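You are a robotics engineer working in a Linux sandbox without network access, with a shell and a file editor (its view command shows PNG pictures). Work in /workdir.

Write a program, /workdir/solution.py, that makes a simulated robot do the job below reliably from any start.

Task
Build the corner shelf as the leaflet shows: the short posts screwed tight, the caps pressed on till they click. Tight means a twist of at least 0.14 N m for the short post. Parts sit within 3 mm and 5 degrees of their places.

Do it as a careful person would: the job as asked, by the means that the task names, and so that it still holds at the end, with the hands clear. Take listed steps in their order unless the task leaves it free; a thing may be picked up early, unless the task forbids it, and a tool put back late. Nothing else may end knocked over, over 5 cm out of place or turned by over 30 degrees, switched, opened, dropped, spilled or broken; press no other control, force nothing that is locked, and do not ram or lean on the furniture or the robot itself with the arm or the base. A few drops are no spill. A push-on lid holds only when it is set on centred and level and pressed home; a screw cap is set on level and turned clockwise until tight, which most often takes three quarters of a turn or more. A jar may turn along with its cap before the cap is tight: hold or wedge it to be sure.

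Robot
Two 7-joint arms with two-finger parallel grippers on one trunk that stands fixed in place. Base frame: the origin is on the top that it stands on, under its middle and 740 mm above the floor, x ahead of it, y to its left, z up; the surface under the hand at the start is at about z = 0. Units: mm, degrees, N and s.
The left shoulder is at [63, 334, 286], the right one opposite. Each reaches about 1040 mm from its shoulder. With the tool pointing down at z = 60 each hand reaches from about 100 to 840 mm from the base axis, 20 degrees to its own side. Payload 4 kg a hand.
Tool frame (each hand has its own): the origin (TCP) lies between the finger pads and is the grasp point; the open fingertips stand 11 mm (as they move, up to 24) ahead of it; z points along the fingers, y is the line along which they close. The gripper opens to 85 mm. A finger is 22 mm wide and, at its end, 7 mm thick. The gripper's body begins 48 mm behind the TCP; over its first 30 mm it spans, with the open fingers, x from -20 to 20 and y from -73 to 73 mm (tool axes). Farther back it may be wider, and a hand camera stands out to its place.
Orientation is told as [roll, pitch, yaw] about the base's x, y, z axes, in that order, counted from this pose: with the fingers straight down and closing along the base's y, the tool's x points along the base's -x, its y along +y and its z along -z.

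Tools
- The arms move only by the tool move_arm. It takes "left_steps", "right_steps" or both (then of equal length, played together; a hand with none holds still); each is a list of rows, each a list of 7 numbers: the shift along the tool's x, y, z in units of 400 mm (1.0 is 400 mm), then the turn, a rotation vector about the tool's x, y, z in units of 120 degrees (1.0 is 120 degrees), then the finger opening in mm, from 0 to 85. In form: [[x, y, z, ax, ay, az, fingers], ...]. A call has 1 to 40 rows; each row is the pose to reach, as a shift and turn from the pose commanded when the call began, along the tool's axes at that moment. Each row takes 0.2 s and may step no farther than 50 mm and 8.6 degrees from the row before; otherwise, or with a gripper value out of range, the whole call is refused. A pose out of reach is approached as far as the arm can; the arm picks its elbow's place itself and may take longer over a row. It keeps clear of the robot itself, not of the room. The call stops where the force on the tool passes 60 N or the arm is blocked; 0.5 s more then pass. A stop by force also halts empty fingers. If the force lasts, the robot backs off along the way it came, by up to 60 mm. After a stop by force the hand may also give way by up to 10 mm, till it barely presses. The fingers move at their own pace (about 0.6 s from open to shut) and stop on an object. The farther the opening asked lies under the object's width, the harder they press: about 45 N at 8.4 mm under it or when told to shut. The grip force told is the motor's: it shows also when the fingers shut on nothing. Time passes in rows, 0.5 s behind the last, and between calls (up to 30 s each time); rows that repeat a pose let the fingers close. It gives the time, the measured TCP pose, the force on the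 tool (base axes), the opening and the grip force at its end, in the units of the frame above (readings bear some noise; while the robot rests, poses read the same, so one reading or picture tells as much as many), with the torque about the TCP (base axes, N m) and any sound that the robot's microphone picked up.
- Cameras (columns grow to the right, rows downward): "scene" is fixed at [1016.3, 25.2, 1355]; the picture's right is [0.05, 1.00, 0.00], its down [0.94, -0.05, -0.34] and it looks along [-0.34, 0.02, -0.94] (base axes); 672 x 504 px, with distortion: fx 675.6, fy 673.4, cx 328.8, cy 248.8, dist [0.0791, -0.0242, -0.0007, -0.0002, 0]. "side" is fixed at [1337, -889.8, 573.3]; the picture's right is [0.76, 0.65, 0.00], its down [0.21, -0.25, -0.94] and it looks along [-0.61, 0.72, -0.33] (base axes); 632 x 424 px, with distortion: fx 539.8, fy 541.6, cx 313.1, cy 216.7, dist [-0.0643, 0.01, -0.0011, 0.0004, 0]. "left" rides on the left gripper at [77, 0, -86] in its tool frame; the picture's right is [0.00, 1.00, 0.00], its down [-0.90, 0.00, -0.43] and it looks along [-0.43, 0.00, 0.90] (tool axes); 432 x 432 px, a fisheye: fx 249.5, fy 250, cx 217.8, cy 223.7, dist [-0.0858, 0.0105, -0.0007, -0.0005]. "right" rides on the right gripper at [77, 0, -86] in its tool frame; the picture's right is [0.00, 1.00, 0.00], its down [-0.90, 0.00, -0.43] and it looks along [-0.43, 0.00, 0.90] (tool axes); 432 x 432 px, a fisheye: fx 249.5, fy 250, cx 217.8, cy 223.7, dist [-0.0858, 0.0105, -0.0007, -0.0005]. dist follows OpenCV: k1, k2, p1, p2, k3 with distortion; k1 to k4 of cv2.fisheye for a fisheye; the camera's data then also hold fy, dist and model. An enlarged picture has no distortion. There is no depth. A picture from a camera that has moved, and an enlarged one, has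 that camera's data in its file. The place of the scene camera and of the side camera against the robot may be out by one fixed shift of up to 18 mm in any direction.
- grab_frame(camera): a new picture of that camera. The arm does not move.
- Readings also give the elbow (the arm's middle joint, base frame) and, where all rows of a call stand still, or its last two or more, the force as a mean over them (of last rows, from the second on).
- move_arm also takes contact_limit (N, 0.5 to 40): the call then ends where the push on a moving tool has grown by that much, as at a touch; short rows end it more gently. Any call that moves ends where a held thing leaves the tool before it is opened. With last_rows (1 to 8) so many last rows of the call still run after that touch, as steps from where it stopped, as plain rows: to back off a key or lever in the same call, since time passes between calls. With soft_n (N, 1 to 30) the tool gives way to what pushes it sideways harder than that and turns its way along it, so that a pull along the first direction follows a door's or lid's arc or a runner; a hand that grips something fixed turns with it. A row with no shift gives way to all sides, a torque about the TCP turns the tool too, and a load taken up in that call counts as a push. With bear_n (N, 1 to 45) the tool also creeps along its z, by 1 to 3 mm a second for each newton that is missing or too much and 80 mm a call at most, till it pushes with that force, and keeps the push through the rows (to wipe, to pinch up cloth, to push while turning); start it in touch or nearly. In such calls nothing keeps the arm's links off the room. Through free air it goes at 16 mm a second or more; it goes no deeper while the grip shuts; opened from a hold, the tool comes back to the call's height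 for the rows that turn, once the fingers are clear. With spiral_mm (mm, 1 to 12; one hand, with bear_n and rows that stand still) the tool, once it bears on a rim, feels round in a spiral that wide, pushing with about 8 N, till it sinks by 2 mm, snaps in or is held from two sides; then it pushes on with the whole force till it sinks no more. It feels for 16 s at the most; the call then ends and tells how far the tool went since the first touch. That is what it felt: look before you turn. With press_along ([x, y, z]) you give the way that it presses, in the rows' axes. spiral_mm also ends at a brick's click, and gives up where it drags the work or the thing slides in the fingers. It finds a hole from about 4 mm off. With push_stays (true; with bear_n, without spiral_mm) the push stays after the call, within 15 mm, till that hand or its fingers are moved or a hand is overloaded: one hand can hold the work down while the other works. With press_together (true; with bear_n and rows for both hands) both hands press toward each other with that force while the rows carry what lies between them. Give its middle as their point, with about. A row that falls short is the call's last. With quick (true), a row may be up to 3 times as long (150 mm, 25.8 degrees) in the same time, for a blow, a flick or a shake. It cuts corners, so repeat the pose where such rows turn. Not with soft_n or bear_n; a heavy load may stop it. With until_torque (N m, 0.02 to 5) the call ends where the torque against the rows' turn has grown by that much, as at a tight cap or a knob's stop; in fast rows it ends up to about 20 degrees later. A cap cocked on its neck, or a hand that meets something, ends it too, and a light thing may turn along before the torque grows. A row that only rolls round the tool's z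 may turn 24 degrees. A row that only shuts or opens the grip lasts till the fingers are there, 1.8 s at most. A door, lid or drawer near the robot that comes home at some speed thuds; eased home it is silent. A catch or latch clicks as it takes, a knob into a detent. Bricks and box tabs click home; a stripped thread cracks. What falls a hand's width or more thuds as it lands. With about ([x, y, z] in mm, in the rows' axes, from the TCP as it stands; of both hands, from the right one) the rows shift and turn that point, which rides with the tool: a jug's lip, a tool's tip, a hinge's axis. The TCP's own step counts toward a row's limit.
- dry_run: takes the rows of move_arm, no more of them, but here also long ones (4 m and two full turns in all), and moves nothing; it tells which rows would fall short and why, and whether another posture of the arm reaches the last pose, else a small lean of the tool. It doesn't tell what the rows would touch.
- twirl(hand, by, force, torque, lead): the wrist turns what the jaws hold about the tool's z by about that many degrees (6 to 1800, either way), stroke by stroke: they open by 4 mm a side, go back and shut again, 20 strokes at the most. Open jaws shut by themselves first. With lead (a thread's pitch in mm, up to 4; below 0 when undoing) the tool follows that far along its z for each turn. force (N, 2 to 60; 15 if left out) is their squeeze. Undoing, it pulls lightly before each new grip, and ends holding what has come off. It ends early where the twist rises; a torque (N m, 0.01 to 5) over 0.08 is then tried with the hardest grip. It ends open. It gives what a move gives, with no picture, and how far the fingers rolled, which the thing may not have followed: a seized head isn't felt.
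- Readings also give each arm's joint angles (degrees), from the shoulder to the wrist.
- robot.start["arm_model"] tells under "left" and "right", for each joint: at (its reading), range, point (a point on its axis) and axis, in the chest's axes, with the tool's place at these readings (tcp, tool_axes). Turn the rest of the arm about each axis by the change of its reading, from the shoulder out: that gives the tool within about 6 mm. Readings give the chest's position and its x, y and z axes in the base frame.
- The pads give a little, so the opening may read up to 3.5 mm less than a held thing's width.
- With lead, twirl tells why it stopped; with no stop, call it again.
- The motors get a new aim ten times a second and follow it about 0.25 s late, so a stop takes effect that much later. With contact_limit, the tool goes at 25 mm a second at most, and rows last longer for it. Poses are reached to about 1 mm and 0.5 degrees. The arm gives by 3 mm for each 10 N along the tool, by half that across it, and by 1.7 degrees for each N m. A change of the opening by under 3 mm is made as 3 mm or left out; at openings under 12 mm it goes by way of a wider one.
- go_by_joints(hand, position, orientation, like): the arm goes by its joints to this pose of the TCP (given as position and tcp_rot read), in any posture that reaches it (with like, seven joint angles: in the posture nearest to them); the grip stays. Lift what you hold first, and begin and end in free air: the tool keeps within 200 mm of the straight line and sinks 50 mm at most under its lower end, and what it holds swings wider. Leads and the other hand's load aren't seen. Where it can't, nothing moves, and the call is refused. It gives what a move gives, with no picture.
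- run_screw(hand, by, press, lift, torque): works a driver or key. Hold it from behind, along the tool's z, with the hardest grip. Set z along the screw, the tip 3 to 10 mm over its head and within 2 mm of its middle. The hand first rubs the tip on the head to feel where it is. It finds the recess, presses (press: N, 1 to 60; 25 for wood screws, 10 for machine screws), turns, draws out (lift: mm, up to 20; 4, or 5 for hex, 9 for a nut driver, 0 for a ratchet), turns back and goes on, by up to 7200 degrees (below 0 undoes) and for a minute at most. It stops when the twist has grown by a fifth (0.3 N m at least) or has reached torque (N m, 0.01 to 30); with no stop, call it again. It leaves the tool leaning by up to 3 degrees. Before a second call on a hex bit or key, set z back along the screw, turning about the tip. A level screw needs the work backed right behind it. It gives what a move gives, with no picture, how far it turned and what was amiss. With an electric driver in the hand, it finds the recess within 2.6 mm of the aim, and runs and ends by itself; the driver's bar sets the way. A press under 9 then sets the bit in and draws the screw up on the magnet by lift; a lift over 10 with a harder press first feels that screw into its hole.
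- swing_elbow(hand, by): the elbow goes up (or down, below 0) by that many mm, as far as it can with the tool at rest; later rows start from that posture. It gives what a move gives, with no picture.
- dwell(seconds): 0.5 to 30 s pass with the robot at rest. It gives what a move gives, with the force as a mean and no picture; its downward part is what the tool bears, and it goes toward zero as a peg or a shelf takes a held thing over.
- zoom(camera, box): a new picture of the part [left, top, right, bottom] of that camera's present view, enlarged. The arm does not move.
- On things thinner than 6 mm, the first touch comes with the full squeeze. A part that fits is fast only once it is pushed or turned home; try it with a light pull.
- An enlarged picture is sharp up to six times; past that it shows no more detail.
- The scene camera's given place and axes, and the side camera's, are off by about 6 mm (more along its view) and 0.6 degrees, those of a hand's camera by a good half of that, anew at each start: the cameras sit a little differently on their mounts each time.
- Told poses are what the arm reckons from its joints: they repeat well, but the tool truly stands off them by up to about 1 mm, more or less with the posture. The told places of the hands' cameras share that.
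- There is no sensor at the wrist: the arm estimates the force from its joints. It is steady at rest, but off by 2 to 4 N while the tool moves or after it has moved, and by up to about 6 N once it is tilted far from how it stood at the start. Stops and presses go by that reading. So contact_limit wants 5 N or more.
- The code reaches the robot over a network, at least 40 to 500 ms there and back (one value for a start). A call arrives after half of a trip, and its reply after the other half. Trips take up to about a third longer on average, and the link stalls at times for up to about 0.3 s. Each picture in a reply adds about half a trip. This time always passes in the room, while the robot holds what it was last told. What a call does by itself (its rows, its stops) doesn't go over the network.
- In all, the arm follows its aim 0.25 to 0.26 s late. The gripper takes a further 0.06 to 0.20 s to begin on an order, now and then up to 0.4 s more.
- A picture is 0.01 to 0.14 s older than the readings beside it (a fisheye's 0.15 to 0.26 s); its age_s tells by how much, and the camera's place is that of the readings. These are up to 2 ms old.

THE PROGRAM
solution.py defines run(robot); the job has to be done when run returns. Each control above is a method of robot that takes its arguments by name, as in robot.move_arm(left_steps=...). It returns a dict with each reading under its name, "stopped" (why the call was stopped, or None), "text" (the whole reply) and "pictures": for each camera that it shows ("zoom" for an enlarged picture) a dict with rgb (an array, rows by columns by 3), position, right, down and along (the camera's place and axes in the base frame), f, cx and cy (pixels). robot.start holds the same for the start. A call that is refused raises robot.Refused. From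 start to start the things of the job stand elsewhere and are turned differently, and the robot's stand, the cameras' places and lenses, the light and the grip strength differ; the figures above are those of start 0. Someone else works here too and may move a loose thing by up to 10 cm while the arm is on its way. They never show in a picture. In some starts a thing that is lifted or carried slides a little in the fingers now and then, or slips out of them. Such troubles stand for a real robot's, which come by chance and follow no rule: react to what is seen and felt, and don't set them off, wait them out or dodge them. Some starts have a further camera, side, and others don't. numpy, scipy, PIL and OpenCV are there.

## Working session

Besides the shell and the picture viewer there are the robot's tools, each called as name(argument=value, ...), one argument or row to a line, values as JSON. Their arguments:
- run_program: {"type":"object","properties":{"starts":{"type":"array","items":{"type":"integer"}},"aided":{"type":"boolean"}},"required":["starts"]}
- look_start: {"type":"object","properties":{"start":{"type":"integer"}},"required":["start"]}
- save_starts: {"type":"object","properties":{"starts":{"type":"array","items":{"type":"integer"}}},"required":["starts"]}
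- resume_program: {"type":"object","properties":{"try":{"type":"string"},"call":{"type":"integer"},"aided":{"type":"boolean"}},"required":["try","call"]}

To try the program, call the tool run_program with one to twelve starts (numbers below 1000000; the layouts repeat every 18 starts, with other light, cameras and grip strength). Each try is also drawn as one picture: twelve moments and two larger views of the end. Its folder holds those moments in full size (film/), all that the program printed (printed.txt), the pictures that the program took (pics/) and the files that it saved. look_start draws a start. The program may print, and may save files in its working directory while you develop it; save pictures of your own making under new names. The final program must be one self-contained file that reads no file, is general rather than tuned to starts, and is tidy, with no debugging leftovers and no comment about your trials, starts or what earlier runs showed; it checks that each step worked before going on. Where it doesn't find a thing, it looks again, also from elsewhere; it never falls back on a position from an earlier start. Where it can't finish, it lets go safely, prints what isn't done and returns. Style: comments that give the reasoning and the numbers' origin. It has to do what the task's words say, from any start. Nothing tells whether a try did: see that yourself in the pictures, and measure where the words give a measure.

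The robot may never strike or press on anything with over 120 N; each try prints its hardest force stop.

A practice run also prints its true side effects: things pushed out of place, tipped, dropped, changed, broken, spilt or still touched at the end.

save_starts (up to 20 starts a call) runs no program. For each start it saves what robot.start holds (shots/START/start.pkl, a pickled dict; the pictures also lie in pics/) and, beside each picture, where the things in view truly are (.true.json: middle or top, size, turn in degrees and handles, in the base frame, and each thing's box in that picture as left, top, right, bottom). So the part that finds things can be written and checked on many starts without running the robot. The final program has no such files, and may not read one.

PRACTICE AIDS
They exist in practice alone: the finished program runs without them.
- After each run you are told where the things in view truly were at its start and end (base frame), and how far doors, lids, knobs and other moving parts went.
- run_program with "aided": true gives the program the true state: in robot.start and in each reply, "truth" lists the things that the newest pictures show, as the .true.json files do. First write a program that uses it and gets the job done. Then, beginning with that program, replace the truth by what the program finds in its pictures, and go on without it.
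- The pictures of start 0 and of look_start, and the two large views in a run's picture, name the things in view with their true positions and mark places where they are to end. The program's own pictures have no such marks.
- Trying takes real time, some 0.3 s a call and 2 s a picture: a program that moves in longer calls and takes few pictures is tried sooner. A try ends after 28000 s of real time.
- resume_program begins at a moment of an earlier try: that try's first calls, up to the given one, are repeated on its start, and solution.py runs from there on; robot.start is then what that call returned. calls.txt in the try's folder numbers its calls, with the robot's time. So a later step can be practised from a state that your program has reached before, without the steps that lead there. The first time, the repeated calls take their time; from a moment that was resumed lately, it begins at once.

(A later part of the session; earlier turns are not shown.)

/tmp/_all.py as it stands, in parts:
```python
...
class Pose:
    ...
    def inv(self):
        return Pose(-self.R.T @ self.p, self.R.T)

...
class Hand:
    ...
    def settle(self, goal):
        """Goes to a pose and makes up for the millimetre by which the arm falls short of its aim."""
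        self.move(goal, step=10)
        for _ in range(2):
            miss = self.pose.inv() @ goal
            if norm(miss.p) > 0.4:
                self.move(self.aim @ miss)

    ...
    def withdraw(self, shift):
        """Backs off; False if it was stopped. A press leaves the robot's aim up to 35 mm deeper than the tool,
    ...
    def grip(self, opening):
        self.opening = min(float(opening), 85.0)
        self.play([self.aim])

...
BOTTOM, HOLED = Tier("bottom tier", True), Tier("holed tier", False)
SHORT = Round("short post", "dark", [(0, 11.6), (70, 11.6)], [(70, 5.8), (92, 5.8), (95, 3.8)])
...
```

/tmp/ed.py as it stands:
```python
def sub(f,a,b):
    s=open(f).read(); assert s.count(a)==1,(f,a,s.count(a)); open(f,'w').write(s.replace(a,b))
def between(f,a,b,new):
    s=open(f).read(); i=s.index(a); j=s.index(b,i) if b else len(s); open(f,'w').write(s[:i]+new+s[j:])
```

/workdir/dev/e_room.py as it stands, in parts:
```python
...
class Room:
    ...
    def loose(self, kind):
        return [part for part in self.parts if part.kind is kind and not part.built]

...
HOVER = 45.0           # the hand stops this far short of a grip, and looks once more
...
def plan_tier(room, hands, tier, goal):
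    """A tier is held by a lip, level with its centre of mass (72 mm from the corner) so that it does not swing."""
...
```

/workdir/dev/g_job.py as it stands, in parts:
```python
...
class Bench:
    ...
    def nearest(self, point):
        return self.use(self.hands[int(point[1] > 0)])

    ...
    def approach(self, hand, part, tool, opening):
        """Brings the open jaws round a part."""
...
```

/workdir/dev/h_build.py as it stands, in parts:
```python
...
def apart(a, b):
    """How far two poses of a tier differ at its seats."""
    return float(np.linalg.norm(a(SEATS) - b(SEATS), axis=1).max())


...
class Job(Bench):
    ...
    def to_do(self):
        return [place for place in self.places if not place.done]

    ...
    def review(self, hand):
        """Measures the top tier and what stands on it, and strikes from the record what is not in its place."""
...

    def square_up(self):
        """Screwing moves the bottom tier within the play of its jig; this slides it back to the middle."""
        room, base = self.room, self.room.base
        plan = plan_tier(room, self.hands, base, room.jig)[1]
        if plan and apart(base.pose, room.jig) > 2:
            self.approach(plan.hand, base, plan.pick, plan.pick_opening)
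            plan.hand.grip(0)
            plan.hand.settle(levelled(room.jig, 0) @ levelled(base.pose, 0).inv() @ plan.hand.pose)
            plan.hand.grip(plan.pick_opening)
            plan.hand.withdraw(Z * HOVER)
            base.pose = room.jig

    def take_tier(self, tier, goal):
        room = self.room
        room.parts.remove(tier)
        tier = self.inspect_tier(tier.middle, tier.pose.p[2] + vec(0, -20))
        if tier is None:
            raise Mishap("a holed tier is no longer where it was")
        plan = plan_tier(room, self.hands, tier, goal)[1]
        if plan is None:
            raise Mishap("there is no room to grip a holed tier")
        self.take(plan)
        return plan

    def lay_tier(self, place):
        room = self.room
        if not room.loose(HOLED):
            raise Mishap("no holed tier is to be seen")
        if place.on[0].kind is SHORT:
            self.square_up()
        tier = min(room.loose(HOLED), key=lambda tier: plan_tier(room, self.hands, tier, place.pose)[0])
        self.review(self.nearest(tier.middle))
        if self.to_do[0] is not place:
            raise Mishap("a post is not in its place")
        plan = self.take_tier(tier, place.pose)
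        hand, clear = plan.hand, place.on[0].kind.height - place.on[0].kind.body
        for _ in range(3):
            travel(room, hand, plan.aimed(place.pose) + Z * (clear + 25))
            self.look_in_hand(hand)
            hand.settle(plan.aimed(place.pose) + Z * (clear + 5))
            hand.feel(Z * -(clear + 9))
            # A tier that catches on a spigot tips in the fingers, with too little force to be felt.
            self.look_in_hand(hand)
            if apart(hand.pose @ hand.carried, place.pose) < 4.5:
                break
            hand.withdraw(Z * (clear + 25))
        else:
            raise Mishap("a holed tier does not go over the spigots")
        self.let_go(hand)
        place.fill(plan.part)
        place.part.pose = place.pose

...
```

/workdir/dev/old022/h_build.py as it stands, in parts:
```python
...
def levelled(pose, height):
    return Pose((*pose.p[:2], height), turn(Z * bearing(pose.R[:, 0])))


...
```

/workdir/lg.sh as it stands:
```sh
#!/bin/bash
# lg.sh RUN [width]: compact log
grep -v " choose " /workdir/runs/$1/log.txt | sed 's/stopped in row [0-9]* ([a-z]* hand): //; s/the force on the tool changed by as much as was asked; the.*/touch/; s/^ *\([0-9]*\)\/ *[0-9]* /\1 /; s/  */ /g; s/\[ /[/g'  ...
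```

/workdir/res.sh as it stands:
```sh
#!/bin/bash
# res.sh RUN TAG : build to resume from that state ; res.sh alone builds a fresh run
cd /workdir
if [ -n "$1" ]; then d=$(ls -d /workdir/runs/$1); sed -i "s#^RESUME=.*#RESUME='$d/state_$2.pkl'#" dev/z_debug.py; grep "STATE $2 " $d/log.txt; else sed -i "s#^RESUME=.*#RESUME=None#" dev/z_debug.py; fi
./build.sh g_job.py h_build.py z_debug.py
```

```bash
cd /workdir && ls runs/026_start110 | grep -v state; for s in 100 103; do ./lg.sh 026_start$s 210 | grep -B3 -A16 "TROUBLE.*left the tool" | cut -c1-210; echo; done; for d in runs/026_start1{00,02,03,05,06,07,08,09,10,11}; do echo $d $(./lg.sh $(basename $d) 400| grep -B2 -A1 square_up | grep -E "approach .*B|review" | sed 's/.* b0\.\([0-9]*\[[^]]*\]\).*/\1/; s/^[0-9]* approach.*/SQUARED/' | tr '\n' ' '); done
```

```text
calls.txt
dbg
film
film.png
log.txt
pics
printed.txt
solution.py
1328 take [right P[436.7 -322.8 76.2] lean0 cam-0 -> P[436.3 -68. 242.6] lean0 cam-1 open 19/19] => None (4.8, array([4.2, 24.8, 4.3, 115.5, -2.4, 40.1, 1.3])) (20s)
1328 SOUND move_arm [('heard', 'thud')]
1332 play right {} 15 goal [436.4 -68.3 286.3] at [434.6 -141.3 283.3] F [-1.8 -0.6 -1.3] w 0.0 T [0. -3.2 0.9] stop: the held thing left the tool; the commanded pose is now th | heard: thud
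1332 TROUBLE Mishap('the right hand was stopped on its way: the held thing left the tool; the commanded pose is now the measured one') 
1332 STATE f565 call 565
1344 survey_tiers [] => None [H[499.8 -293.9 48.4] t0 b32] #48 (7s)
1344 clear_shelf [] => None (0s)
1360 review [right] => None h0.77[364.7 -325.3 39.8] h0.87[365.8 -68.8 102.1] l0.77[390.9 -43.5 112.5] l0.66[506.2 -45.6 112. ] l0.95[392.9 72. 112.3] #49 (15s)
1386 inspect [[537.2 -215. 14.7], 45.00] => [] #50 (14s)
1386 survey [holed tier] => None [C[642. 197.4 24.9] t0 b162, C[545.1 -148. 24.1] t0 b-69, H[499.8 -293.9 48.4] t0 b32, C[582.6 -191.5 24.2] t0 b-10] (30s)
1386 STATE c602 call 602
1386 === WORK 8 holed tier
1400 review [right] => None c0.33[579.7 -186.8 21.8] h0.87[365.8 -68.8 102.3] l0.79[391. -43.5 112.5] l0.72[506.2 -45.6 111.3] l0.96[392.9 72. 112.3] #51 (15s)
1413 inspect_tier [[499.8 -293.9 48.4], [39.2 19.2]] => H[496.1 -296.1 46.8] t20 b30 #52 (17s)
1431 approach [right, H[495.4 -296.6 46.7] t20 b30, P[533.5 -360.6 48.9] lean20 cam30, 19.00] => None h0.7 TRUE-h [5.6 16.6 7.3] t19 y120.0 #53 (16s)
1435 take [right P[533.7 -361.1 49.9] lean19 cam30 -> P[436.3 -67.8 242.6] lean0 cam-1 open 19/19] => None (4.8, array([-12.8, 44.5, 0.6, 86. , -16.4, 63.4, 53.1])) (23s)
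1441 look_in_hand [right] => None st 0.09 0.10 wide 0.76 SLID | t0->2 shift [0. -0.3 -7.9] | TRUE-h [-0.3 0. 0.4] t2 y89.0 #54 (7s)
1453 feel -27.0 went -23.1 True
1455 look_in_hand [right] => None st 0.65 0.66 wide 0.65 | t0->0 shift [-0.1 -0.1 -0.1] | TRUE-h [0.3 -0.2 0.2] t0 y89.0 #55 (12s)
1461 let_go [right] => None (8s)

1053 SOUND move_arm [('heard', 'thud')]
1056 play left {} 11 goal [392.5 122.4 240.7] at [394.6 127. 240.1] F [2.1 -0.3 0.5] w 0.0 T [-0.6 3.4 -1.3] stop: the held thing left the tool; the commanded pose is now the | heard: thud
1056 set_on [long post] => RAISED (25s)
1056 TROUBLE Mishap('the left hand was stopped on its way: the held thing left the tool; the commanded pose is now the measured one') 
1056 STATE f537 call 537
1068 survey_tiers [] => None [H[435.8 307.3 49. ] t0 b-0] #47 (5s)
1068 clear_shelf [] => None (0s)
1079 review [left] => None l0.89[599.1 335.2 15.3] h0.92[365.3 -18.3 101.7] l0.88[390.5 7.2 111.8] l0.93[505.3 6.9 111.5] l0.00 #48 (10s)
1098 inspect [[428.2 159.6 15. ], 45.00] => [L[428.6 158.6 71.6] t0 b8] #49 (12s)
1107 inspect [[599. 335. 15.], 45.00] => [] #50 (10s)
1120 inspect [[686.5 -124.4 15. ], 45.00] => [C[682.5 -129.4 9.2] t0 b-62] #51 (12s)
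1120 survey [long post] => None [C[637.7 -253.6 24.1] t0 b-22, H[435.8 307.3 49. ] t0 b-0, L[428.6 158.6 71.6] t0 b8, C[682.5 -129.4 9.2] t0 b-62] (45s)
1120 STATE c593 call 593
1120 === WORK 7 long post
1136 inspect [[428.6 158.6 15. ], 25] => [L[428.7 158.6 71.6] t0 b4] #52 (14s)
1148 approach [left, L[428.8 158.2 71.6] t0 b4, P[430.5 164.3 85. ] lean15 cam73, 37.80] => None l0.7 TRUE-l [0.2 -0.2 0.4] t0 y51.0 #53 (10s)
1150 take [left P[430.1 163.9 85. ] lean15 cam73 -> P[386.6 122.5 181.9] lean15 cam179 open 38/38] => None (23.5, array([11.2, 27.5, -2. , 111. , -20.2, 44.2, -71.2])) (14s)
1162 look_in_hand [left] => None st 0.75 0.76 wide 0.77 | t0->0 shift [-0. -0. -0.4] | TRUE-l [-0.3 -0.7 0.7] t0 y157.0 #54 (2s)
1170 feel -51.0 went -36.9 True
1172 sound_out [left, long post, P[385.3 122.8 182.3] lean15 cam179] => -0.92 peg s0.65[391.4 122.8 111.5]TRUE-s [1.6 -0.8 -31.5] t0 y45.0 (12s)

runs/026_start100 SQUARED 83[365.2 -69.5 22.3]
runs/026_start102 84[317.3 -71.4 23.2]
runs/026_start103 89[365.1 -18.5 22.9]
runs/026_start105 SQUARED 83[364.1 -19.7 22.8]
runs/026_start106 SQUARED 84[364.6 -21.3 22.3]
runs/026_start107 SQUARED 79[364.9 -20.5 23.2]
runs/026_start108 SQUARED 80[363.7 -20.3 22.5]
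runs/026_start109 SQUARED 87[364.4 -19.5 22.2]
runs/026_start110 SQUARED 85[365.8 -19. 22.2]
runs/026_start111 SQUARED 86[362.9 -19.9 22.6]
```

```bash
cd /workdir/dev && cat > /tmp/e4.py <<'E'
exec(open('/tmp/ed.py').read())
f='h_build.py'
between(f,'    def square_up(self','    def take_tier','''    def square_up(self):
        """Screwing moves the bottom tier within the play of its jig. This slides it back to the middle if it is off
        by more than the cameras' error of a good millimetre, and tells whether it did."""
        room, base = self.room, self.room.base
        plan = apart(base.pose, room.jig) > 1.3 and plan_tier(room, self.hands, base, room.jig)[1]
        if not plan:
            return False
        self.approach(plan.hand, base, plan.pick, plan.pick_opening)
        plan.hand.grip(0)
        plan.hand.settle(levelled(room.jig, 0) @ levelled(base.pose, 0).inv() @ plan.hand.pose)
        plan.hand.grip(plan.pick_opening)
        plan.hand.withdraw(Z * HOVER)
        base.pose = room.jig
        return True

''')
sub(f,'''        if place.on[0].kind is SHORT:
            self.square_up()
        tier = min(room.loose(HOLED), key=lambda tier: plan_tier(room, self.hands, tier, place.pose)[0])
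        self.review(self.nearest(tier.middle))
''','''        tier = min(room.loose(HOLED), key=lambda tier: plan_tier(room, self.hands, tier, place.pose)[0])
        self.review(self.nearest(tier.middle))
        for _ in range(2):
            if self.to_do[0] is place and place.on[0].kind is SHORT and self.square_up():
                self.review(self.nearest(tier.middle))
''')
E
python3 /tmp/e4.py; cd ..; ./res.sh
```

```text
(no output)
```

run_program(
  starts=[101,104,202,203,204,205,206,207,208,209,210,211],
  aided=true,
)

```text
start 101: the program ran to its end; ended at 2043 s after 1033 calls; force stops 0; side effects: none; picture: runs/027_start101/film.png
truly, at the start (base frame, mm): holed tier middle [450.0, -190.0, 53.0], turned 90.0 degrees; holed tier middle [450.0, 320.0, 53.0], turned 90.0 degrees; long post middle [600.0, 270.0, 72.0], turned 90.0 degrees; long post middle [600.0, 335.0, 72.0], turned 90.0 degrees; long post middle [600.0, 400.0, 72.0], turned 90.0 degrees; short post middle [688.0, 19.0, 12.0], turned 7.0 degrees; post cap middle [613.0, -59.0, 24.0], turned -44.0 degrees; short post middle [537.0, -329.0, 27.0], turned -7.0 degrees; post cap middle [549.0, 296.0, 24.0], turned -165.0 degrees; short post middle [655.0, -284.0, 27.0], turned -55.0 degrees; post cap middle [673.0, -47.0, 9.0], turned 150.0 degrees; studded bottom tier middle [450.0, 65.0, 32.0], turned 90.0 degrees; corner shelf kit board middle [495.0, 65.0, 20.0], turned 90.0 degrees; corner shelf leaflet middle [191.0, 61.0, 133.0], turned 89.0 degrees
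truly, at the end (base frame, mm): holed tier middle [450.0, 64.0, 115.0], turned 90.0 degrees; holed tier middle [450.0, 65.0, 219.0], turned 90.0 degrees; long post middle [506.0, 5.0, 168.0], turned 67.0 degrees; long post middle [391.0, 5.0, 168.0], turned 47.0 degrees; long post middle [391.0, 121.0, 168.0], turned 54.0 degrees; short post middle [391.0, 121.0, 80.0], turned 105.0 degrees; post cap middle [506.0, 5.0, 225.0], turned -14.0 degrees; short post middle [506.0, 5.0, 80.0], turned -105.0 degrees; post cap middle [391.0, 5.0, 225.0], turned 150.0 degrees; short post middle [391.0, 6.0, 80.0], turned -20.0 degrees; post cap middle [391.0, 121.0, 225.0], turned -30.0 degrees; seat cover middle [288.0, 669.0, 58.0], its own corners [[418.0, 786.0, 59.0], [170.0, 791.0, 59.0], [163.0, 559.0, 59.0], [411.0, 554.0, 59.0]], 100% lying open; stool seat board middle [290.0, 670.0, 49.0], turned 180.0 degrees
truly, parts that move: island right top drawer slides from 0 (shut) to 351 (open) mm: 0 at the start, 0 to 0 on the way, 0 at the end

start 104: the program ran to its end; ended at 1672 s after 777 calls; force stops 0; side effects: none; picture: runs/027_start104/film.png
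truly, at the start (base frame, mm): holed tier middle [450.0, -190.0, 53.0], turned 90.0 degrees; holed tier middle [450.0, 320.0, 53.0], turned 90.0 degrees; long post middle [600.0, 270.0, 72.0], turned 90.0 degrees; long post middle [600.0, 335.0, 72.0], turned 90.0 degrees; long post middle [600.0, 400.0, 72.0], turned 90.0 degrees; short post middle [641.0, -308.0, 27.0], turned 149.0 degrees; post cap middle [685.0, -191.0, 9.0], turned 24.0 degrees; short post middle [576.0, -166.0, 27.0], turned 48.0 degrees; post cap middle [569.0, 165.0, 24.0], turned 7.0 degrees; short post middle [550.0, -321.0, 27.0], turned 113.0 degrees; post cap middle [616.0, 174.0, 24.0], turned 81.0 degrees; seat cover middle [289.0, 669.0, 58.0], its own corners [[418.0, 786.0, 59.0], [170.0, 791.0, 59.0], [163.0, 558.0, 59.0], [411.0, 554.0, 59.0]], 100% lying open; stool seat board middle [290.0, 670.0, 49.0], turned 180.0 degrees; cordless stapler middle [322.0, 940.0, 67.0], turned -177.0 degrees; cordless stapler trigger middle [320.0, 921.0, 67.0], slid to -0.0 (shut 0.0, open 7.0); corner shelf leaflet middle [168.0, 21.0, 133.0], turned 89.0 degrees
truly, at the end (base frame, mm): holed tier middle [449.0, 64.0, 219.0], turned 89.0 degrees; holed tier middle [450.0, 64.0, 115.0], turned 89.0 degrees; long post middle [391.0, 121.0, 168.0], turned 67.0 degrees; long post middle [505.0, 4.0, 168.0], turned 55.0 degrees; long post middle [390.0, 6.0, 168.0], turned 53.0 degrees; short post middle [390.0, 6.0, 80.0], turned -15.0 degrees; post cap middle [391.0, 121.0, 225.0], turned -116.0 degrees; short post middle [505.0, 5.0, 80.0], turned -136.0 degrees; post cap middle [505.0, 4.0, 225.0], turned 78.0 degrees; short post middle [391.0, 121.0, 80.0], turned -23.0 degrees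; post cap middle [390.0, 6.0, 225.0], turned -48.0 degrees; seat cover middle [289.0, 669.0, 58.0], its own corners [[418.0, 786.0, 59.0], [170.0, 791.0, 59.0], [163.0, 558.0, 59.0], [411.0, 554.0, 59.0]], 100% lying open; stool seat board middle [290.0, 670.0, 49.0], turned 180.0 degrees
truly, parts that move: cordless stapler trigger slides from 0 (shut) to 7 (open) mm: -0 at the start, -0 to -0 on the way, -0 at the end; cordless stapler pack release tab turns from 0 (shut) to 10 (open) degrees: -0 at the start, -0 to -0 on the way, -0 at the end; island right top drawer slides from 0 (shut) to 351 (open) mm: 0 at the start, 0 to 0 on the way, 0 at the end; first panel cam turns from 0 (shut) to 170 (open) degrees: -0 at the start, -0 to -0 on the way, -0 at the end

start 202: the program ran to its end; ended at 1576 s after 876 calls; force stops 0; side effects: none; picture: runs/027_start202/film.png
truly, at the start (base frame, mm): holed tier middle [450.0, -240.0, 53.0], turned 90.0 degrees; holed tier middle [450.0, 270.0, 53.0], turned 90.0 degrees; long post middle [600.0, 220.0, 72.0], turned 90.0 degrees; long post middle [600.0, 285.0, 72.0], turned 90.0 degrees; long post middle [600.0, 350.0, 72.0], turned 90.0 degrees; short post middle [604.0, -380.0, 27.0], turned 80.0 degrees; post cap middle [614.0, 136.0, 24.0], turned -147.0 degrees; short post middle [593.0, -106.0, 27.0], turned -161.0 degrees; post cap middle [547.0, 231.0, 24.0], turned 103.0 degrees; short post middle [529.0, -108.0, 27.0], turned 100.0 degrees; post cap middle [683.0, 384.0, 9.0], turned -121.0 degrees; studded bottom tier middle [450.0, 15.0, 32.0], turned 90.0 degrees; corner shelf kit board middle [495.0, 15.0, 20.0], turned 90.0 degrees; corner shelf leaflet middle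 [172.0, 0.0, 133.0], turned 86.0 degrees; seat cover middle [289.0, 619.0, 58.0], its own corners [[418.0, 736.0, 59.0], [170.0, 741.0, 59.0], [163.0, 508.0, 59.0], [411.0, 504.0, 59.0]], 100% lying open; stool seat board middle [290.0, 620.0, 49.0], turned 180.0 degrees
truly, at the end (base frame, mm): holed tier middle [449.0, 14.0, 219.0], turned 90.0 degrees; holed tier middle [449.0, 15.0, 115.0], turned 90.0 degrees; long post middle [389.0, 70.0, 168.0], turned 66.0 degrees; long post middle [505.0, -44.0, 168.0], turned 49.0 degrees; long post middle [390.0, -44.0, 168.0], turned 51.0 degrees; short post middle [390.0, -44.0, 80.0], turned 1.0 degrees; post cap middle [505.0, -44.0, 225.0], turned -74.0 degrees; short post middle [505.0, -44.0, 80.0], turned -89.0 degrees; post cap middle [389.0, 70.0, 225.0], turned 76.0 degrees; short post middle [390.0, 71.0, 80.0], turned -108.0 degrees; post cap middle [390.0, -44.0, 225.0], turned -104.0 degrees; seat cover middle [289.0, 619.0, 58.0], its own corners [[418.0, 736.0, 59.0], [170.0, 741.0, 59.0], [163.0, 508.0, 59.0], [411.0, 504.0, 59.0]], 100% lying open; stool seat board middle [290.0, 620.0, 49.0], turned 180.0 degrees
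truly, parts that move: first panel cam turns from 0 (shut) to 170 (open) degrees: -0 at the start, -0 to -0 on the way, -0 at the end

start 203: the program ran to its end; ended at 1804 s after 895 calls; force stops 0; side effects: none; picture: runs/027_start203/film.png
truly, at the start (base frame, mm): holed tier middle [400.0, -240.0, 53.0], turned 90.0 degrees; holed tier middle [400.0, 270.0, 53.0], turned 90.0 degrees; long post middle [550.0, 220.0, 72.0], turned 90.0 degrees; long post middle [550.0, 285.0, 72.0], turned 90.0 degrees; long post middle [550.0, 350.0, 72.0], turned 90.0 degrees; short post middle [631.0, -236.0, 12.0], turned -87.0 degrees; post cap middle [582.0, 101.0, 24.0], turned 149.0 degrees; short post middle [532.0, -206.0, 27.0], turned -31.0 degrees; post cap middle [562.0, -96.0, 24.0], turned -23.0 degrees; short post middle [633.0, -44.0, 12.0], turned 105.0 degrees; post cap middle [488.0, -146.0, 24.0], turned -67.0 degrees; studded bottom tier middle [400.0, 15.0, 32.0], turned 90.0 degrees; corner shelf kit board middle [445.0, 15.0, 20.0], turned 90.0 degrees; corner shelf leaflet middle [160.0, 15.0, 133.0], turned 90.0 degrees
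truly, at the end (base frame, mm): holed tier middle [400.0, -240.0, 53.0], turned 90.0 degrees; holed tier middle [401.0, 13.0, 115.0], turned 90.0 degrees; long post middle [456.0, -45.0, 168.0], turned 73.0 degrees; long post middle [341.0, -45.0, 168.0], turned 52.0 degrees; long post middle [373.0, 205.0, 27.0], turned 90.0 degrees; short post middle [341.0, 70.0, 80.0], turned -69.0 degrees; post cap middle [582.0, 101.0, 24.0], turned 149.0 degrees; short post middle [456.0, -45.0, 80.0], turned -104.0 degrees; post cap middle [562.0, -96.0, 24.0], turned -23.0 degrees; short post middle [341.0, -45.0, 80.0], turned 46.0 degrees; post cap middle [488.0, -146.0, 24.0], turned -67.0 degrees; seat cover middle [239.0, 619.0, 58.0], its own corners [[368.0, 736.0, 59.0], [120.0, 741.0, 59.0], [113.0, 508.0, 59.0], [361.0, 504.0, 59.0]], 100% lying open; stool seat board middle [240.0, 620.0, 49.0], turned 180.0 degrees
Not done: long post, holed tier, cap, cap, cap. Last trouble: there is no room to grip a long post

start 204: the program ran to its end; ended at 1940 s after 1039 calls; force stops 0; side effects: none; picture: runs/027_start204/film.png
truly, at the start (base frame, mm): holed tier middle [450.0, -290.0, 53.0], turned 90.0 degrees; holed tier middle [450.0, 220.0, 53.0], turned 90.0 degrees; long post middle [600.0, 170.0, 72.0], turned 90.0 degrees; long post middle [600.0, 235.0, 72.0], turned 90.0 degrees; long post middle [600.0, 300.0, 72.0], turned 90.0 degrees; short post middle [683.0, -201.0, 15.0], turned -57.0 degrees; post cap middle [535.0, -393.0, 24.0], turned -132.0 degrees; short post middle [646.0, -428.0, 27.0], turned 88.0 degrees; post cap middle [685.0, -105.0, 9.0], turned -160.0 degrees; short post middle [562.0, -163.0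, 27.0], turned 142.0 degrees; post cap middle [554.0, 167.0, 24.0], turned -52.0 degrees; studded bottom tier middle [450.0, -35.0, 32.0], turned 90.0 degrees; corner shelf kit board middle [495.0, -35.0, 20.0], turned 90.0 degrees; corner shelf leaflet middle [194.0, -37.0, 133.0], turned 92.0 degrees
truly, at the end (base frame, mm): holed tier middle [449.0, -35.0, 219.0], turned 90.0 degrees; holed tier middle [449.0, -35.0, 115.0], turned 90.0 degrees; long post middle [389.0, 21.0, 168.0], turned 71.0 degrees; long post middle [505.0, -94.0, 168.0], turned 14.0 degrees; long post middle [390.0, -94.0, 168.0], turned 55.0 degrees; short post middle [390.0, -94.0, 80.0], turned -44.0 degrees; post cap middle [579.0, -134.0, 24.0], turned -125.0 degrees; short post middle [505.0, -94.0, 80.0], turned -43.0 degrees; post cap middle [505.0, -94.0, 225.0], turned 159.0 degrees; short post middle [390.0, 21.0, 80.0], turned -52.0 degrees; post cap middle [390.0, -94.0, 225.0], turned 108.0 degrees; seat cover middle [289.0, 569.0, 58.0], its own corners [[418.0, 686.0, 59.0], [170.0, 691.0, 59.0], [163.0, 458.0, 59.0], [411.0, 454.0, 59.0]], 100% lying open; stool seat board middle [290.0, 570.0, 49.0], turned 180.0 degrees
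truly, parts that move: first panel cam turns from 0 (shut) to 170 (open) degrees: -0 at the start, -0 to -0 on the way, -0 at the end; island right top drawer slides from 0 (shut) to 351 (open) mm: 0 at the start, 0 to 0 on the way, 0 at the end
Not done: cap. Last trouble: a cap is no longer where it was

start 205: the program ran to its end; ended at 1773 s after 938 calls; force stops 0; side effects: none; picture: runs/027_start205/film.png
truly, at the start (base frame, mm): holed tier middle [450.0, -190.0, 53.0], turned 90.0 degrees; holed tier middle [450.0, 320.0, 53.0], turned 90.0 degrees; long post middle [600.0, 270.0, 72.0], turned 90.0 degrees; long post middle [600.0, 335.0, 72.0], turned 90.0 degrees; long post middle [600.0, 400.0, 72.0], turned 90.0 degrees; short post middle [487.0, -55.0, 27.0], turned 95.0 degrees; post cap middle [513.0, -130.0, 24.0], turned -173.0 degrees; short post middle [616.0, -279.0, 27.0], turned 162.0 degrees; post cap middle [677.0, 244.0, 9.0], turned 153.0 degrees; short post middle [705.0, 83.0, 12.0], turned 91.0 degrees; post cap middle [548.0, 191.0, 24.0], turned 46.0 degrees; corner shelf leaflet middle [193.0, 54.0, 133.0], turned 93.0 degrees; studded bottom tier middle [450.0, 65.0, 32.0], turned 90.0 degrees; corner shelf kit board middle [495.0, 65.0, 20.0], turned 90.0 degrees
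truly, at the end (base frame, mm): holed tier middle [451.0, 64.0, 219.0], turned 90.0 degrees; holed tier middle [451.0, 64.0, 115.0], turned 90.0 degrees; long post middle [391.0, 120.0, 168.0], turned 54.0 degrees; long post middle [506.0, 5.0, 168.0], turned 55.0 degrees; long post middle [391.0, 5.0, 168.0], turned 53.0 degrees; short post middle [391.0, 121.0, 80.0], turned -45.0 degrees; post cap middle [391.0, 5.0, 225.0], turned 45.0 degrees; short post middle [506.0, 6.0, 80.0], turned -105.0 degrees; post cap middle [506.0, 5.0, 225.0], turned 76.0 degrees; short post middle [391.0, 6.0, 80.0], turned -45.0 degrees; post cap middle [391.0, 120.0, 225.0], turned 30.0 degrees; seat cover middle [288.0, 669.0, 58.0], its own corners [[418.0, 786.0, 59.0], [170.0, 791.0, 59.0], [163.0, 559.0, 59.0], [411.0, 554.0, 59.0]], 100% lying open; stool seat board middle [290.0, 670.0, 49.0], turned 180.0 degrees
truly, parts that move: first panel cam turns from 0 (shut) to 170 (open) degrees: -0 at the start, -0 to -0 on the way, -0 at the end; island right top drawer slides from 0 (shut) to 351 (open) mm: 0 at the start, 0 to 0 on the way, 0 at the end

start 206: the program ran to its end; ended at 1592 s after 892 calls; force stops 0; side effects: none; picture: runs/027_start206/film.png
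truly, at the start (base frame, mm): holed tier middle [450.0, -190.0, 53.0], turned 90.0 degrees; holed tier middle [450.0, 320.0, 53.0], turned 90.0 degrees; long post middle [600.0, 270.0, 72.0], turned 90.0 degrees; long post middle [600.0, 335.0, 72.0], turned 90.0 degrees; long post middle [600.0, 400.0, 72.0], turned 90.0 degrees; short post middle [678.0, -92.0, 12.0], turned -14.0 degrees; post cap middle [624.0, -39.0, 24.0], turned -65.0 degrees; short post middle [501.0, -62.0, 27.0], turned 92.0 degrees; post cap middle [572.0, 83.0, 24.0], turned 117.0 degrees; short post middle [646.0, 63.0, 27.0], turned 163.0 degrees; post cap middle [600.0, 227.0, 24.0], turned -86.0 degrees; corner shelf leaflet middle [195.0, 48.0, 133.0], turned 91.0 degrees; studded bottom tier middle [450.0, 65.0, 32.0], turned 90.0 degrees; corner shelf kit board middle [495.0, 65.0, 20.0], turned 90.0 degrees
truly, at the end (base frame, mm): holed tier middle [451.0, 64.0, 219.0], turned 89.0 degrees; holed tier middle [451.0, 64.0, 115.0], turned 90.0 degrees; long post middle [506.0, 5.0, 168.0], turned 53.0 degrees; long post middle [392.0, 121.0, 168.0], turned 45.0 degrees; long post middle [391.0, 6.0, 168.0], turned 52.0 degrees; short post middle [506.0, 5.0, 80.0], turned -75.0 degrees; post cap middle [506.0, 5.0, 225.0], turned -38.0 degrees; short post middle [392.0, 121.0, 80.0], turned -76.0 degrees; post cap middle [392.0, 121.0, 225.0], turned -14.0 degrees; short post middle [391.0, 6.0, 80.0], turned 44.0 degrees; post cap middle [391.0, 6.0, 225.0], turned -89.0 degrees; seat cover middle [288.0, 669.0, 58.0], its own corners [[418.0, 786.0, 59.0], [170.0, 791.0, 59.0], [163.0, 559.0, 59.0], [411.0, 554.0, 59.0]], 100% lying open; stool seat board middle [290.0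, 670.0, 49.0], turned 180.0 degrees
truly, parts that move: island right top drawer slides from 0 (shut) to 351 (open) mm: 0 at the start, 0 to 0 on the way, 0 at the end

start 207: the program ran to its end; ended at 1538 s after 829 calls; force stops 0; side effects: none; picture: runs/027_start207/film.png
truly, at the start (base frame, mm): holed tier middle [450.0, -190.0, 53.0], turned 90.0 degrees; holed tier middle [450.0, 320.0, 53.0], turned 90.0 degrees; long post middle [600.0, 270.0, 72.0], turned 90.0 degrees; long post middle [600.0, 335.0, 72.0], turned 90.0 degrees; long post middle [600.0, 400.0, 72.0], turned 90.0 degrees; short post middle [608.0, -22.0, 27.0], turned 158.0 degrees; post cap middle [669.0, 65.0, 15.0], turned -46.0 degrees; short post middle [682.0, -272.0, 16.0], turned -65.0 degrees; post cap middle [555.0, 230.0, 24.0], turned 54.0 degrees; short post middle [571.0, -92.0, 27.0], turned 102.0 degrees; post cap middle [645.0, -172.0, 24.0], turned 35.0 degrees; studded bottom tier middle [450.0, 65.0, 32.0], turned 90.0 degrees; corner shelf kit board middle [495.0, 65.0, 20.0], turned 90.0 degrees; corner shelf leaflet middle [172.0, 55.0, 133.0], turned 89.0 degrees; seat cover middle [288.0, 669.0, 58.0], its own corners [[418.0, 786.0, 59.0], [170.0, 791.0, 59.0], [163.0, 559.0, 59.0], [411.0, 554.0, 59.0]], 100% lying open; stool seat board middle [290.0, 670.0, 49.0], turned 180.0 degrees
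truly, at the end (base frame, mm): holed tier middle [451.0, 64.0, 219.0], turned 90.0 degrees; holed tier middle [451.0, 64.0, 115.0], turned 90.0 degrees; long post middle [506.0, 5.0, 168.0], turned 58.0 degrees; long post middle [392.0, 120.0, 168.0], turned 52.0 degrees; long post middle [391.0, 5.0, 168.0], turned 46.0 degrees; short post middle [391.0, 121.0, 80.0], turned -45.0 degrees; post cap middle [392.0, 120.0, 225.0], turned -44.0 degrees; short post middle [391.0, 6.0, 80.0], turned -42.0 degrees; post cap middle [391.0, 5.0, 225.0], turned 48.0 degrees; short post middle [506.0, 6.0, 80.0], turned -85.0 degrees; post cap middle [506.0, 5.0, 225.0], turned 83.0 degrees; seat cover middle [288.0, 669.0, 58.0], its own corners [[418.0, 786.0, 59.0], [170.0, 791.0, 59.0], [163.0, 559.0, 59.0], [411.0, 554.0, 59.0]], 100% lying open; stool seat board middle [290.0, 670.0, 49.0], turned 180.0 degrees
truly, parts that move: first panel cam turns from 0 (shut) to 170 (open) degrees: -0 at the start, -0 to -0 on the way, -0 at the end; island right top drawer slides from 0 (shut) to 351 (open) mm: 0 at the start, 0 to 0 on the way, 0 at the end

start 208: the program ran to its end; ended at 1543 s after 844 calls; force stops 0; side effects: none; picture: runs/027_start208/film.png
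truly, at the start (base frame, mm): holed tier middle [450.0, -240.0, 53.0], turned 90.0 degrees; holed tier middle [450.0, 270.0, 53.0], turned 90.0 degrees; long post middle [600.0, 220.0, 72.0], turned 90.0 degrees; long post middle [600.0, 285.0, 72.0], turned 90.0 degrees; long post middle [600.0, 350.0, 72.0], turned 90.0 degrees; short post middle [594.0, -373.0, 27.0], turned -82.0 degrees; post cap middle [537.0, -215.0, 24.0], turned 107.0 degrees; short post middle [619.0, -126.0, 27.0], turned -75.0 degrees; post cap middle [545.0, -148.0, 24.0], turned 47.0 degrees; short post middle [629.0, -47.0, 27.0], turned 125.0 degrees; post cap middle [642.0, 197.0, 24.0], turned -67.0 degrees; studded bottom tier middle [450.0, 15.0, 32.0], turned 90.0 degrees; corner shelf kit board middle [495.0, 15.0, 20.0], turned 90.0 degrees; corner shelf leaflet middle [210.0, 15.0, 133.0], turned 90.0 degrees
truly, at the end (base frame, mm): holed tier middle [449.0, 16.0, 219.0], turned 90.0 degrees; holed tier middle [449.0, 16.0, 115.0], turned 90.0 degrees; long post middle [390.0, 72.0, 168.0], turned 66.0 degrees; long post middle [505.0, -43.0, 168.0], turned 49.0 degrees; long post middle [390.0, -43.0, 168.0], turned 51.0 degrees; short post middle [390.0, -43.0, 80.0], turned -30.0 degrees; post cap middle [390.0, 72.0, 225.0], turned 61.0 degrees; short post middle [505.0, -43.0, 80.0], turned -44.0 degrees; post cap middle [505.0, -43.0, 225.0], turned 89.0 degrees; short post middle [390.0, 72.0, 80.0], turned -63.0 degrees; post cap middle [390.0, -43.0, 225.0], turned -34.0 degrees; seat cover middle [289.0, 619.0, 58.0], its own corners [[418.0, 736.0, 59.0], [170.0, 741.0, 59.0], [163.0, 508.0, 59.0], [411.0, 504.0, 59.0]], 100% lying open; stool seat board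 middle [290.0, 620.0, 49.0], turned 180.0 degrees

start 209: the program ran to its end; ended at 1066 s after 563 calls; force stops 0; side effects: cor base tipped; cor short1 is still touched; picture: runs/027_start209/film.png
truly, at the start (base frame, mm): holed tier middle [450.0, -190.0, 53.0], turned 90.0 degrees; holed tier middle [450.0, 320.0, 53.0], turned 90.0 degrees; long post middle [600.0, 270.0, 72.0], turned 90.0 degrees; long post middle [600.0, 335.0, 72.0], turned 90.0 degrees; long post middle [600.0, 400.0, 72.0], turned 90.0 degrees; short post middle [688.0, 19.0, 12.0], turned 7.0 degrees; post cap middle [613.0, -59.0, 24.0], turned -44.0 degrees; short post middle [537.0, -329.0, 27.0], turned -7.0 degrees; post cap middle [549.0, 296.0, 24.0], turned -165.0 degrees; short post middle [655.0, -284.0, 27.0], turned -55.0 degrees; post cap middle [673.0, -47.0, 9.0], turned 150.0 degrees; studded bottom tier middle [450.0, 65.0, 32.0], turned 90.0 degrees; corner shelf kit board middle [495.0, 65.0, 20.0], turned 90.0 degrees; corner shelf leaflet middle [191.0, 61.0, 133.0], turned 89.0 degrees
truly, at the end (base frame, mm): holed tier middle [446.0, -228.0, 58.0], turned 97.0 degrees; holed tier middle [450.0, 320.0, 53.0], turned 90.0 degrees; long post middle [600.0, 270.0, 72.0], turned 90.0 degrees; long post middle [600.0, 335.0, 72.0], turned 90.0 degrees; long post middle [600.0, 400.0, 72.0], turned 90.0 degrees; short post middle [429.0, -510.0, 487.0], turned -69.0 degrees; post cap middle [625.0, -27.0, 24.0], turned -82.0 degrees; short post middle [408.0, -464.0, 332.0], turned -67.0 degrees; post cap middle [549.0, 296.0, 24.0], turned -165.0 degrees; short post middle [422.0, -565.0, 386.0], turned -92.0 degrees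; post cap middle [673.0, -47.0, 9.0], turned 150.0 degrees; studded bottom tier middle [469.0, -483.0, 405.0], turned 95.0 degrees; seat cover middle [288.0, 669.0, 58.0], its own corners [[418.0, 786.0, 59.0], [170.0, 791.0, 59.0], [163.0, 559.0, 59.0], [411.0, 554.0, 59.0]], 100% lying open; stool seat board middle [290.0, 670.0, 49.0], turned 180.0 degrees
truly, parts that move: island right top drawer slides from 0 (shut) to 351 (open) mm: 0 at the start, 0 to 0 on the way, 0 at the end
Not done: short post, holed tier, long post, long post, long post, holed tier, cap, cap, cap. Last trouble: the bottom tier does not lie as it should

start 210: the program ran to its end; ended at 1848 s after 1096 calls; force stops 0; side effects: none; picture: runs/027_start210/film.png
truly, at the start (base frame, mm): holed tier middle [400.0, -240.0, 53.0], turned 90.0 degrees; holed tier middle [400.0, 270.0, 53.0], turned 90.0 degrees; long post middle [550.0, 220.0, 72.0], turned 90.0 degrees; long post middle [550.0, 285.0, 72.0], turned 90.0 degrees; long post middle [550.0, 350.0, 72.0], turned 90.0 degrees; short post middle [404.0, -110.0, 27.0], turned 112.0 degrees; post cap middle [628.0, 241.0, 9.0], turned -75.0 degrees; short post middle [632.0, -341.0, 15.0], turned 60.0 degrees; post cap middle [532.0, -186.0, 24.0], turned -140.0 degrees; short post middle [581.0, -92.0, 27.0], turned -56.0 degrees; post cap middle [446.0, -132.0, 24.0], turned 2.0 degrees; studded bottom tier middle [400.0, 15.0, 32.0], turned 90.0 degrees; corner shelf kit board middle [445.0, 15.0, 20.0], turned 90.0 degrees; corner shelf leaflet middle [160.0, 15.0, 133.0], turned 90.0 degrees
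truly, at the end (base frame, mm): holed tier middle [400.0, 16.0, 219.0], turned 90.0 degrees; holed tier middle [401.0, 15.0, 115.0], turned 90.0 degrees; long post middle [341.0, 73.0, 168.0], turned 74.0 degrees; long post middle [456.0, -43.0, 168.0], turned 56.0 degrees; long post middle [340.0, -43.0, 168.0], turned 57.0 degrees; short post middle [341.0, 72.0, 80.0], turned -75.0 degrees; post cap middle [340.0, -43.0, 225.0], turned 149.0 degrees; short post middle [341.0, -43.0, 80.0], turned -17.0 degrees; post cap middle [456.0, -43.0, 225.0], turned -106.0 degrees; short post middle [456.0, -44.0, 80.0], turned -134.0 degrees; post cap middle [341.0, 73.0, 225.0], turned -105.0 degrees; seat cover middle [238.0, 619.0, 58.0], its own corners [[368.0, 736.0, 59.0], [120.0, 741.0, 59.0], [113.0, 509.0, 59.0], [361.0, 504.0, 59.0]], 100% lying open; stool seat board middle [240.0, 620.0, 49.0], turned 180.0 degrees
truly, parts that move: island right top drawer slides from 0 (shut) to 351 (open) mm: 0 at the start, 0 to 0 on the way, 0 at the end

start 211: the program ran to its end; ended at 1487 s after 870 calls; force stops 0; side effects: none; picture: runs/027_start211/film.png
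truly, at the start (base frame, mm): holed tier middle [450.0, -190.0, 53.0], turned 90.0 degrees; holed tier middle [450.0, 320.0, 53.0], turned 90.0 degrees; long post middle [600.0, 270.0, 72.0], turned 90.0 degrees; long post middle [600.0, 335.0, 72.0], turned 90.0 degrees; long post middle [600.0, 400.0, 72.0], turned 90.0 degrees; short post middle [535.0, -322.0, 27.0], turned -158.0 degrees; post cap middle [683.0, -130.0, 9.0], turned -172.0 degrees; short post middle [635.0, 30.0, 27.0], turned 81.0 degrees; post cap middle [638.0, -254.0, 24.0], turned 24.0 degrees; short post middle [590.0, -363.0, 12.0], turned 15.0 degrees; post cap middle [574.0, -164.0, 24.0], turned 29.0 degrees; studded bottom tier middle [450.0, 65.0, 32.0], turned 90.0 degrees; corner shelf kit board middle [495.0, 65.0, 20.0], turned 90.0 degrees; corner shelf leaflet middle [185.0, 45.0, 133.0], turned 88.0 degrees
truly, at the end (base frame, mm): holed tier middle [449.0, 65.0, 219.0], turned 90.0 degrees; holed tier middle [449.0, 64.0, 115.0], turned 90.0 degrees; long post middle [390.0, 121.0, 168.0], turned 66.0 degrees; long post middle [505.0, 6.0, 168.0], turned 48.0 degrees; long post middle [389.0, 6.0, 168.0], turned 50.0 degrees; short post middle [390.0, 121.0, 80.0], turned 45.0 degrees; post cap middle [505.0, 6.0, 225.0], turned 120.0 degrees; short post middle [390.0, 6.0, 80.0], turned 45.0 degrees; post cap middle [389.0, 6.0, 225.0], turned -88.0 degrees; short post middle [505.0, 6.0, 80.0], turned -135.0 degrees; post cap middle [390.0, 121.0, 225.0], turned -29.0 degrees; seat cover middle [289.0, 669.0, 58.0], its own corners [[418.0, 786.0, 59.0], [170.0, 791.0, 59.0], [163.0, 558.0, 59.0], [411.0, 554.0, 59.0]], 100% lying open; stool seat board middle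 [290.0, 670.0, 49.0], turned 180.0 degrees
truly, parts that move: first panel cam turns from 0 (shut) to 170 (open) degrees: -0 at the start, -0 to -0 on the way, -0 at the end; island right top drawer slides from 0 (shut) to 351 (open) mm: 0 at the start, 0 to 0 on the way, 0 at the end
```

```bash
cd /workdir && wc -l dev/*.py && ./lg.sh 027_start203 | grep -n "TROUBLE\|WORK\|SLID\|NOREACH" | cut -c1-220
```

```text
   322 dev/b_motion.py
   181 dev/c_shapes.py
    30 dev/cap_util.py
    65 dev/d2_spot.py
   244 dev/d_vision.py
    51 dev/dims.py
   285 dev/e_room.py
   157 dev/f_eyes.py
   418 dev/g_job.py
   302 dev/h_build.py
    16 dev/kin_test.py
    85 dev/meas.py
    24 dev/off.py
    19 dev/off2.py
    16 dev/offs.py
     7 dev/showshots.py
    19 dev/t_col.py
    29 dev/t_grip.py
    15 dev/t_rec.py
    11 dev/t_show.py
    22 dev/t_spot.py
    28 dev/x0.py
    30 dev/x1.py
     7 dev/x10.py
    18 dev/x11.py
    28 dev/x2.py
    24 dev/x3.py
    16 dev/x4.py
    28 dev/x5.py
    13 dev/x6.py
    19 dev/x7.py
     8 dev/x8.py
    10 dev/x9.py
   159 dev/z_debug.py
  2706 total
17:205 === WORK 1 short post
33:420 === WORK 2 short post
49:649 === WORK 3 short post
73:932 === WORK 4 holed tier
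91:1080 === WORK 5 long post
98:1121 TROUBLE Mishap('the left hand was stopped on its way: the held thing left the tool; the commanded pose is now the measured one') 
107:1186 === WORK 5 long post
119:1261 === WORK 6 long post
125:1302 TROUBLE Mishap('a long post is not to be seen in the left hand') 
136:1350 === WORK 6 long post
148:1423 === WORK 7 long post
152:1437 TROUBLE Mishap('there is no room to grip a long post') 
159:1486 === WORK 7 long post
163:1505 TROUBLE Mishap('there is no room to grip a long post') 
170:1555 === WORK 7 long post
174:1574 TROUBLE Mishap('there is no room to grip a long post') 
181:1622 === WORK 7 long post
185:1642 TROUBLE Mishap('there is no room to grip a long post') 
192:1688 === WORK 7 long post
196:1708 TROUBLE Mishap('there is no room to grip a long post') 
203:1756 === WORK 7 long post
207:1776 TROUBLE Mishap('there is no room to grip a long post') 
```

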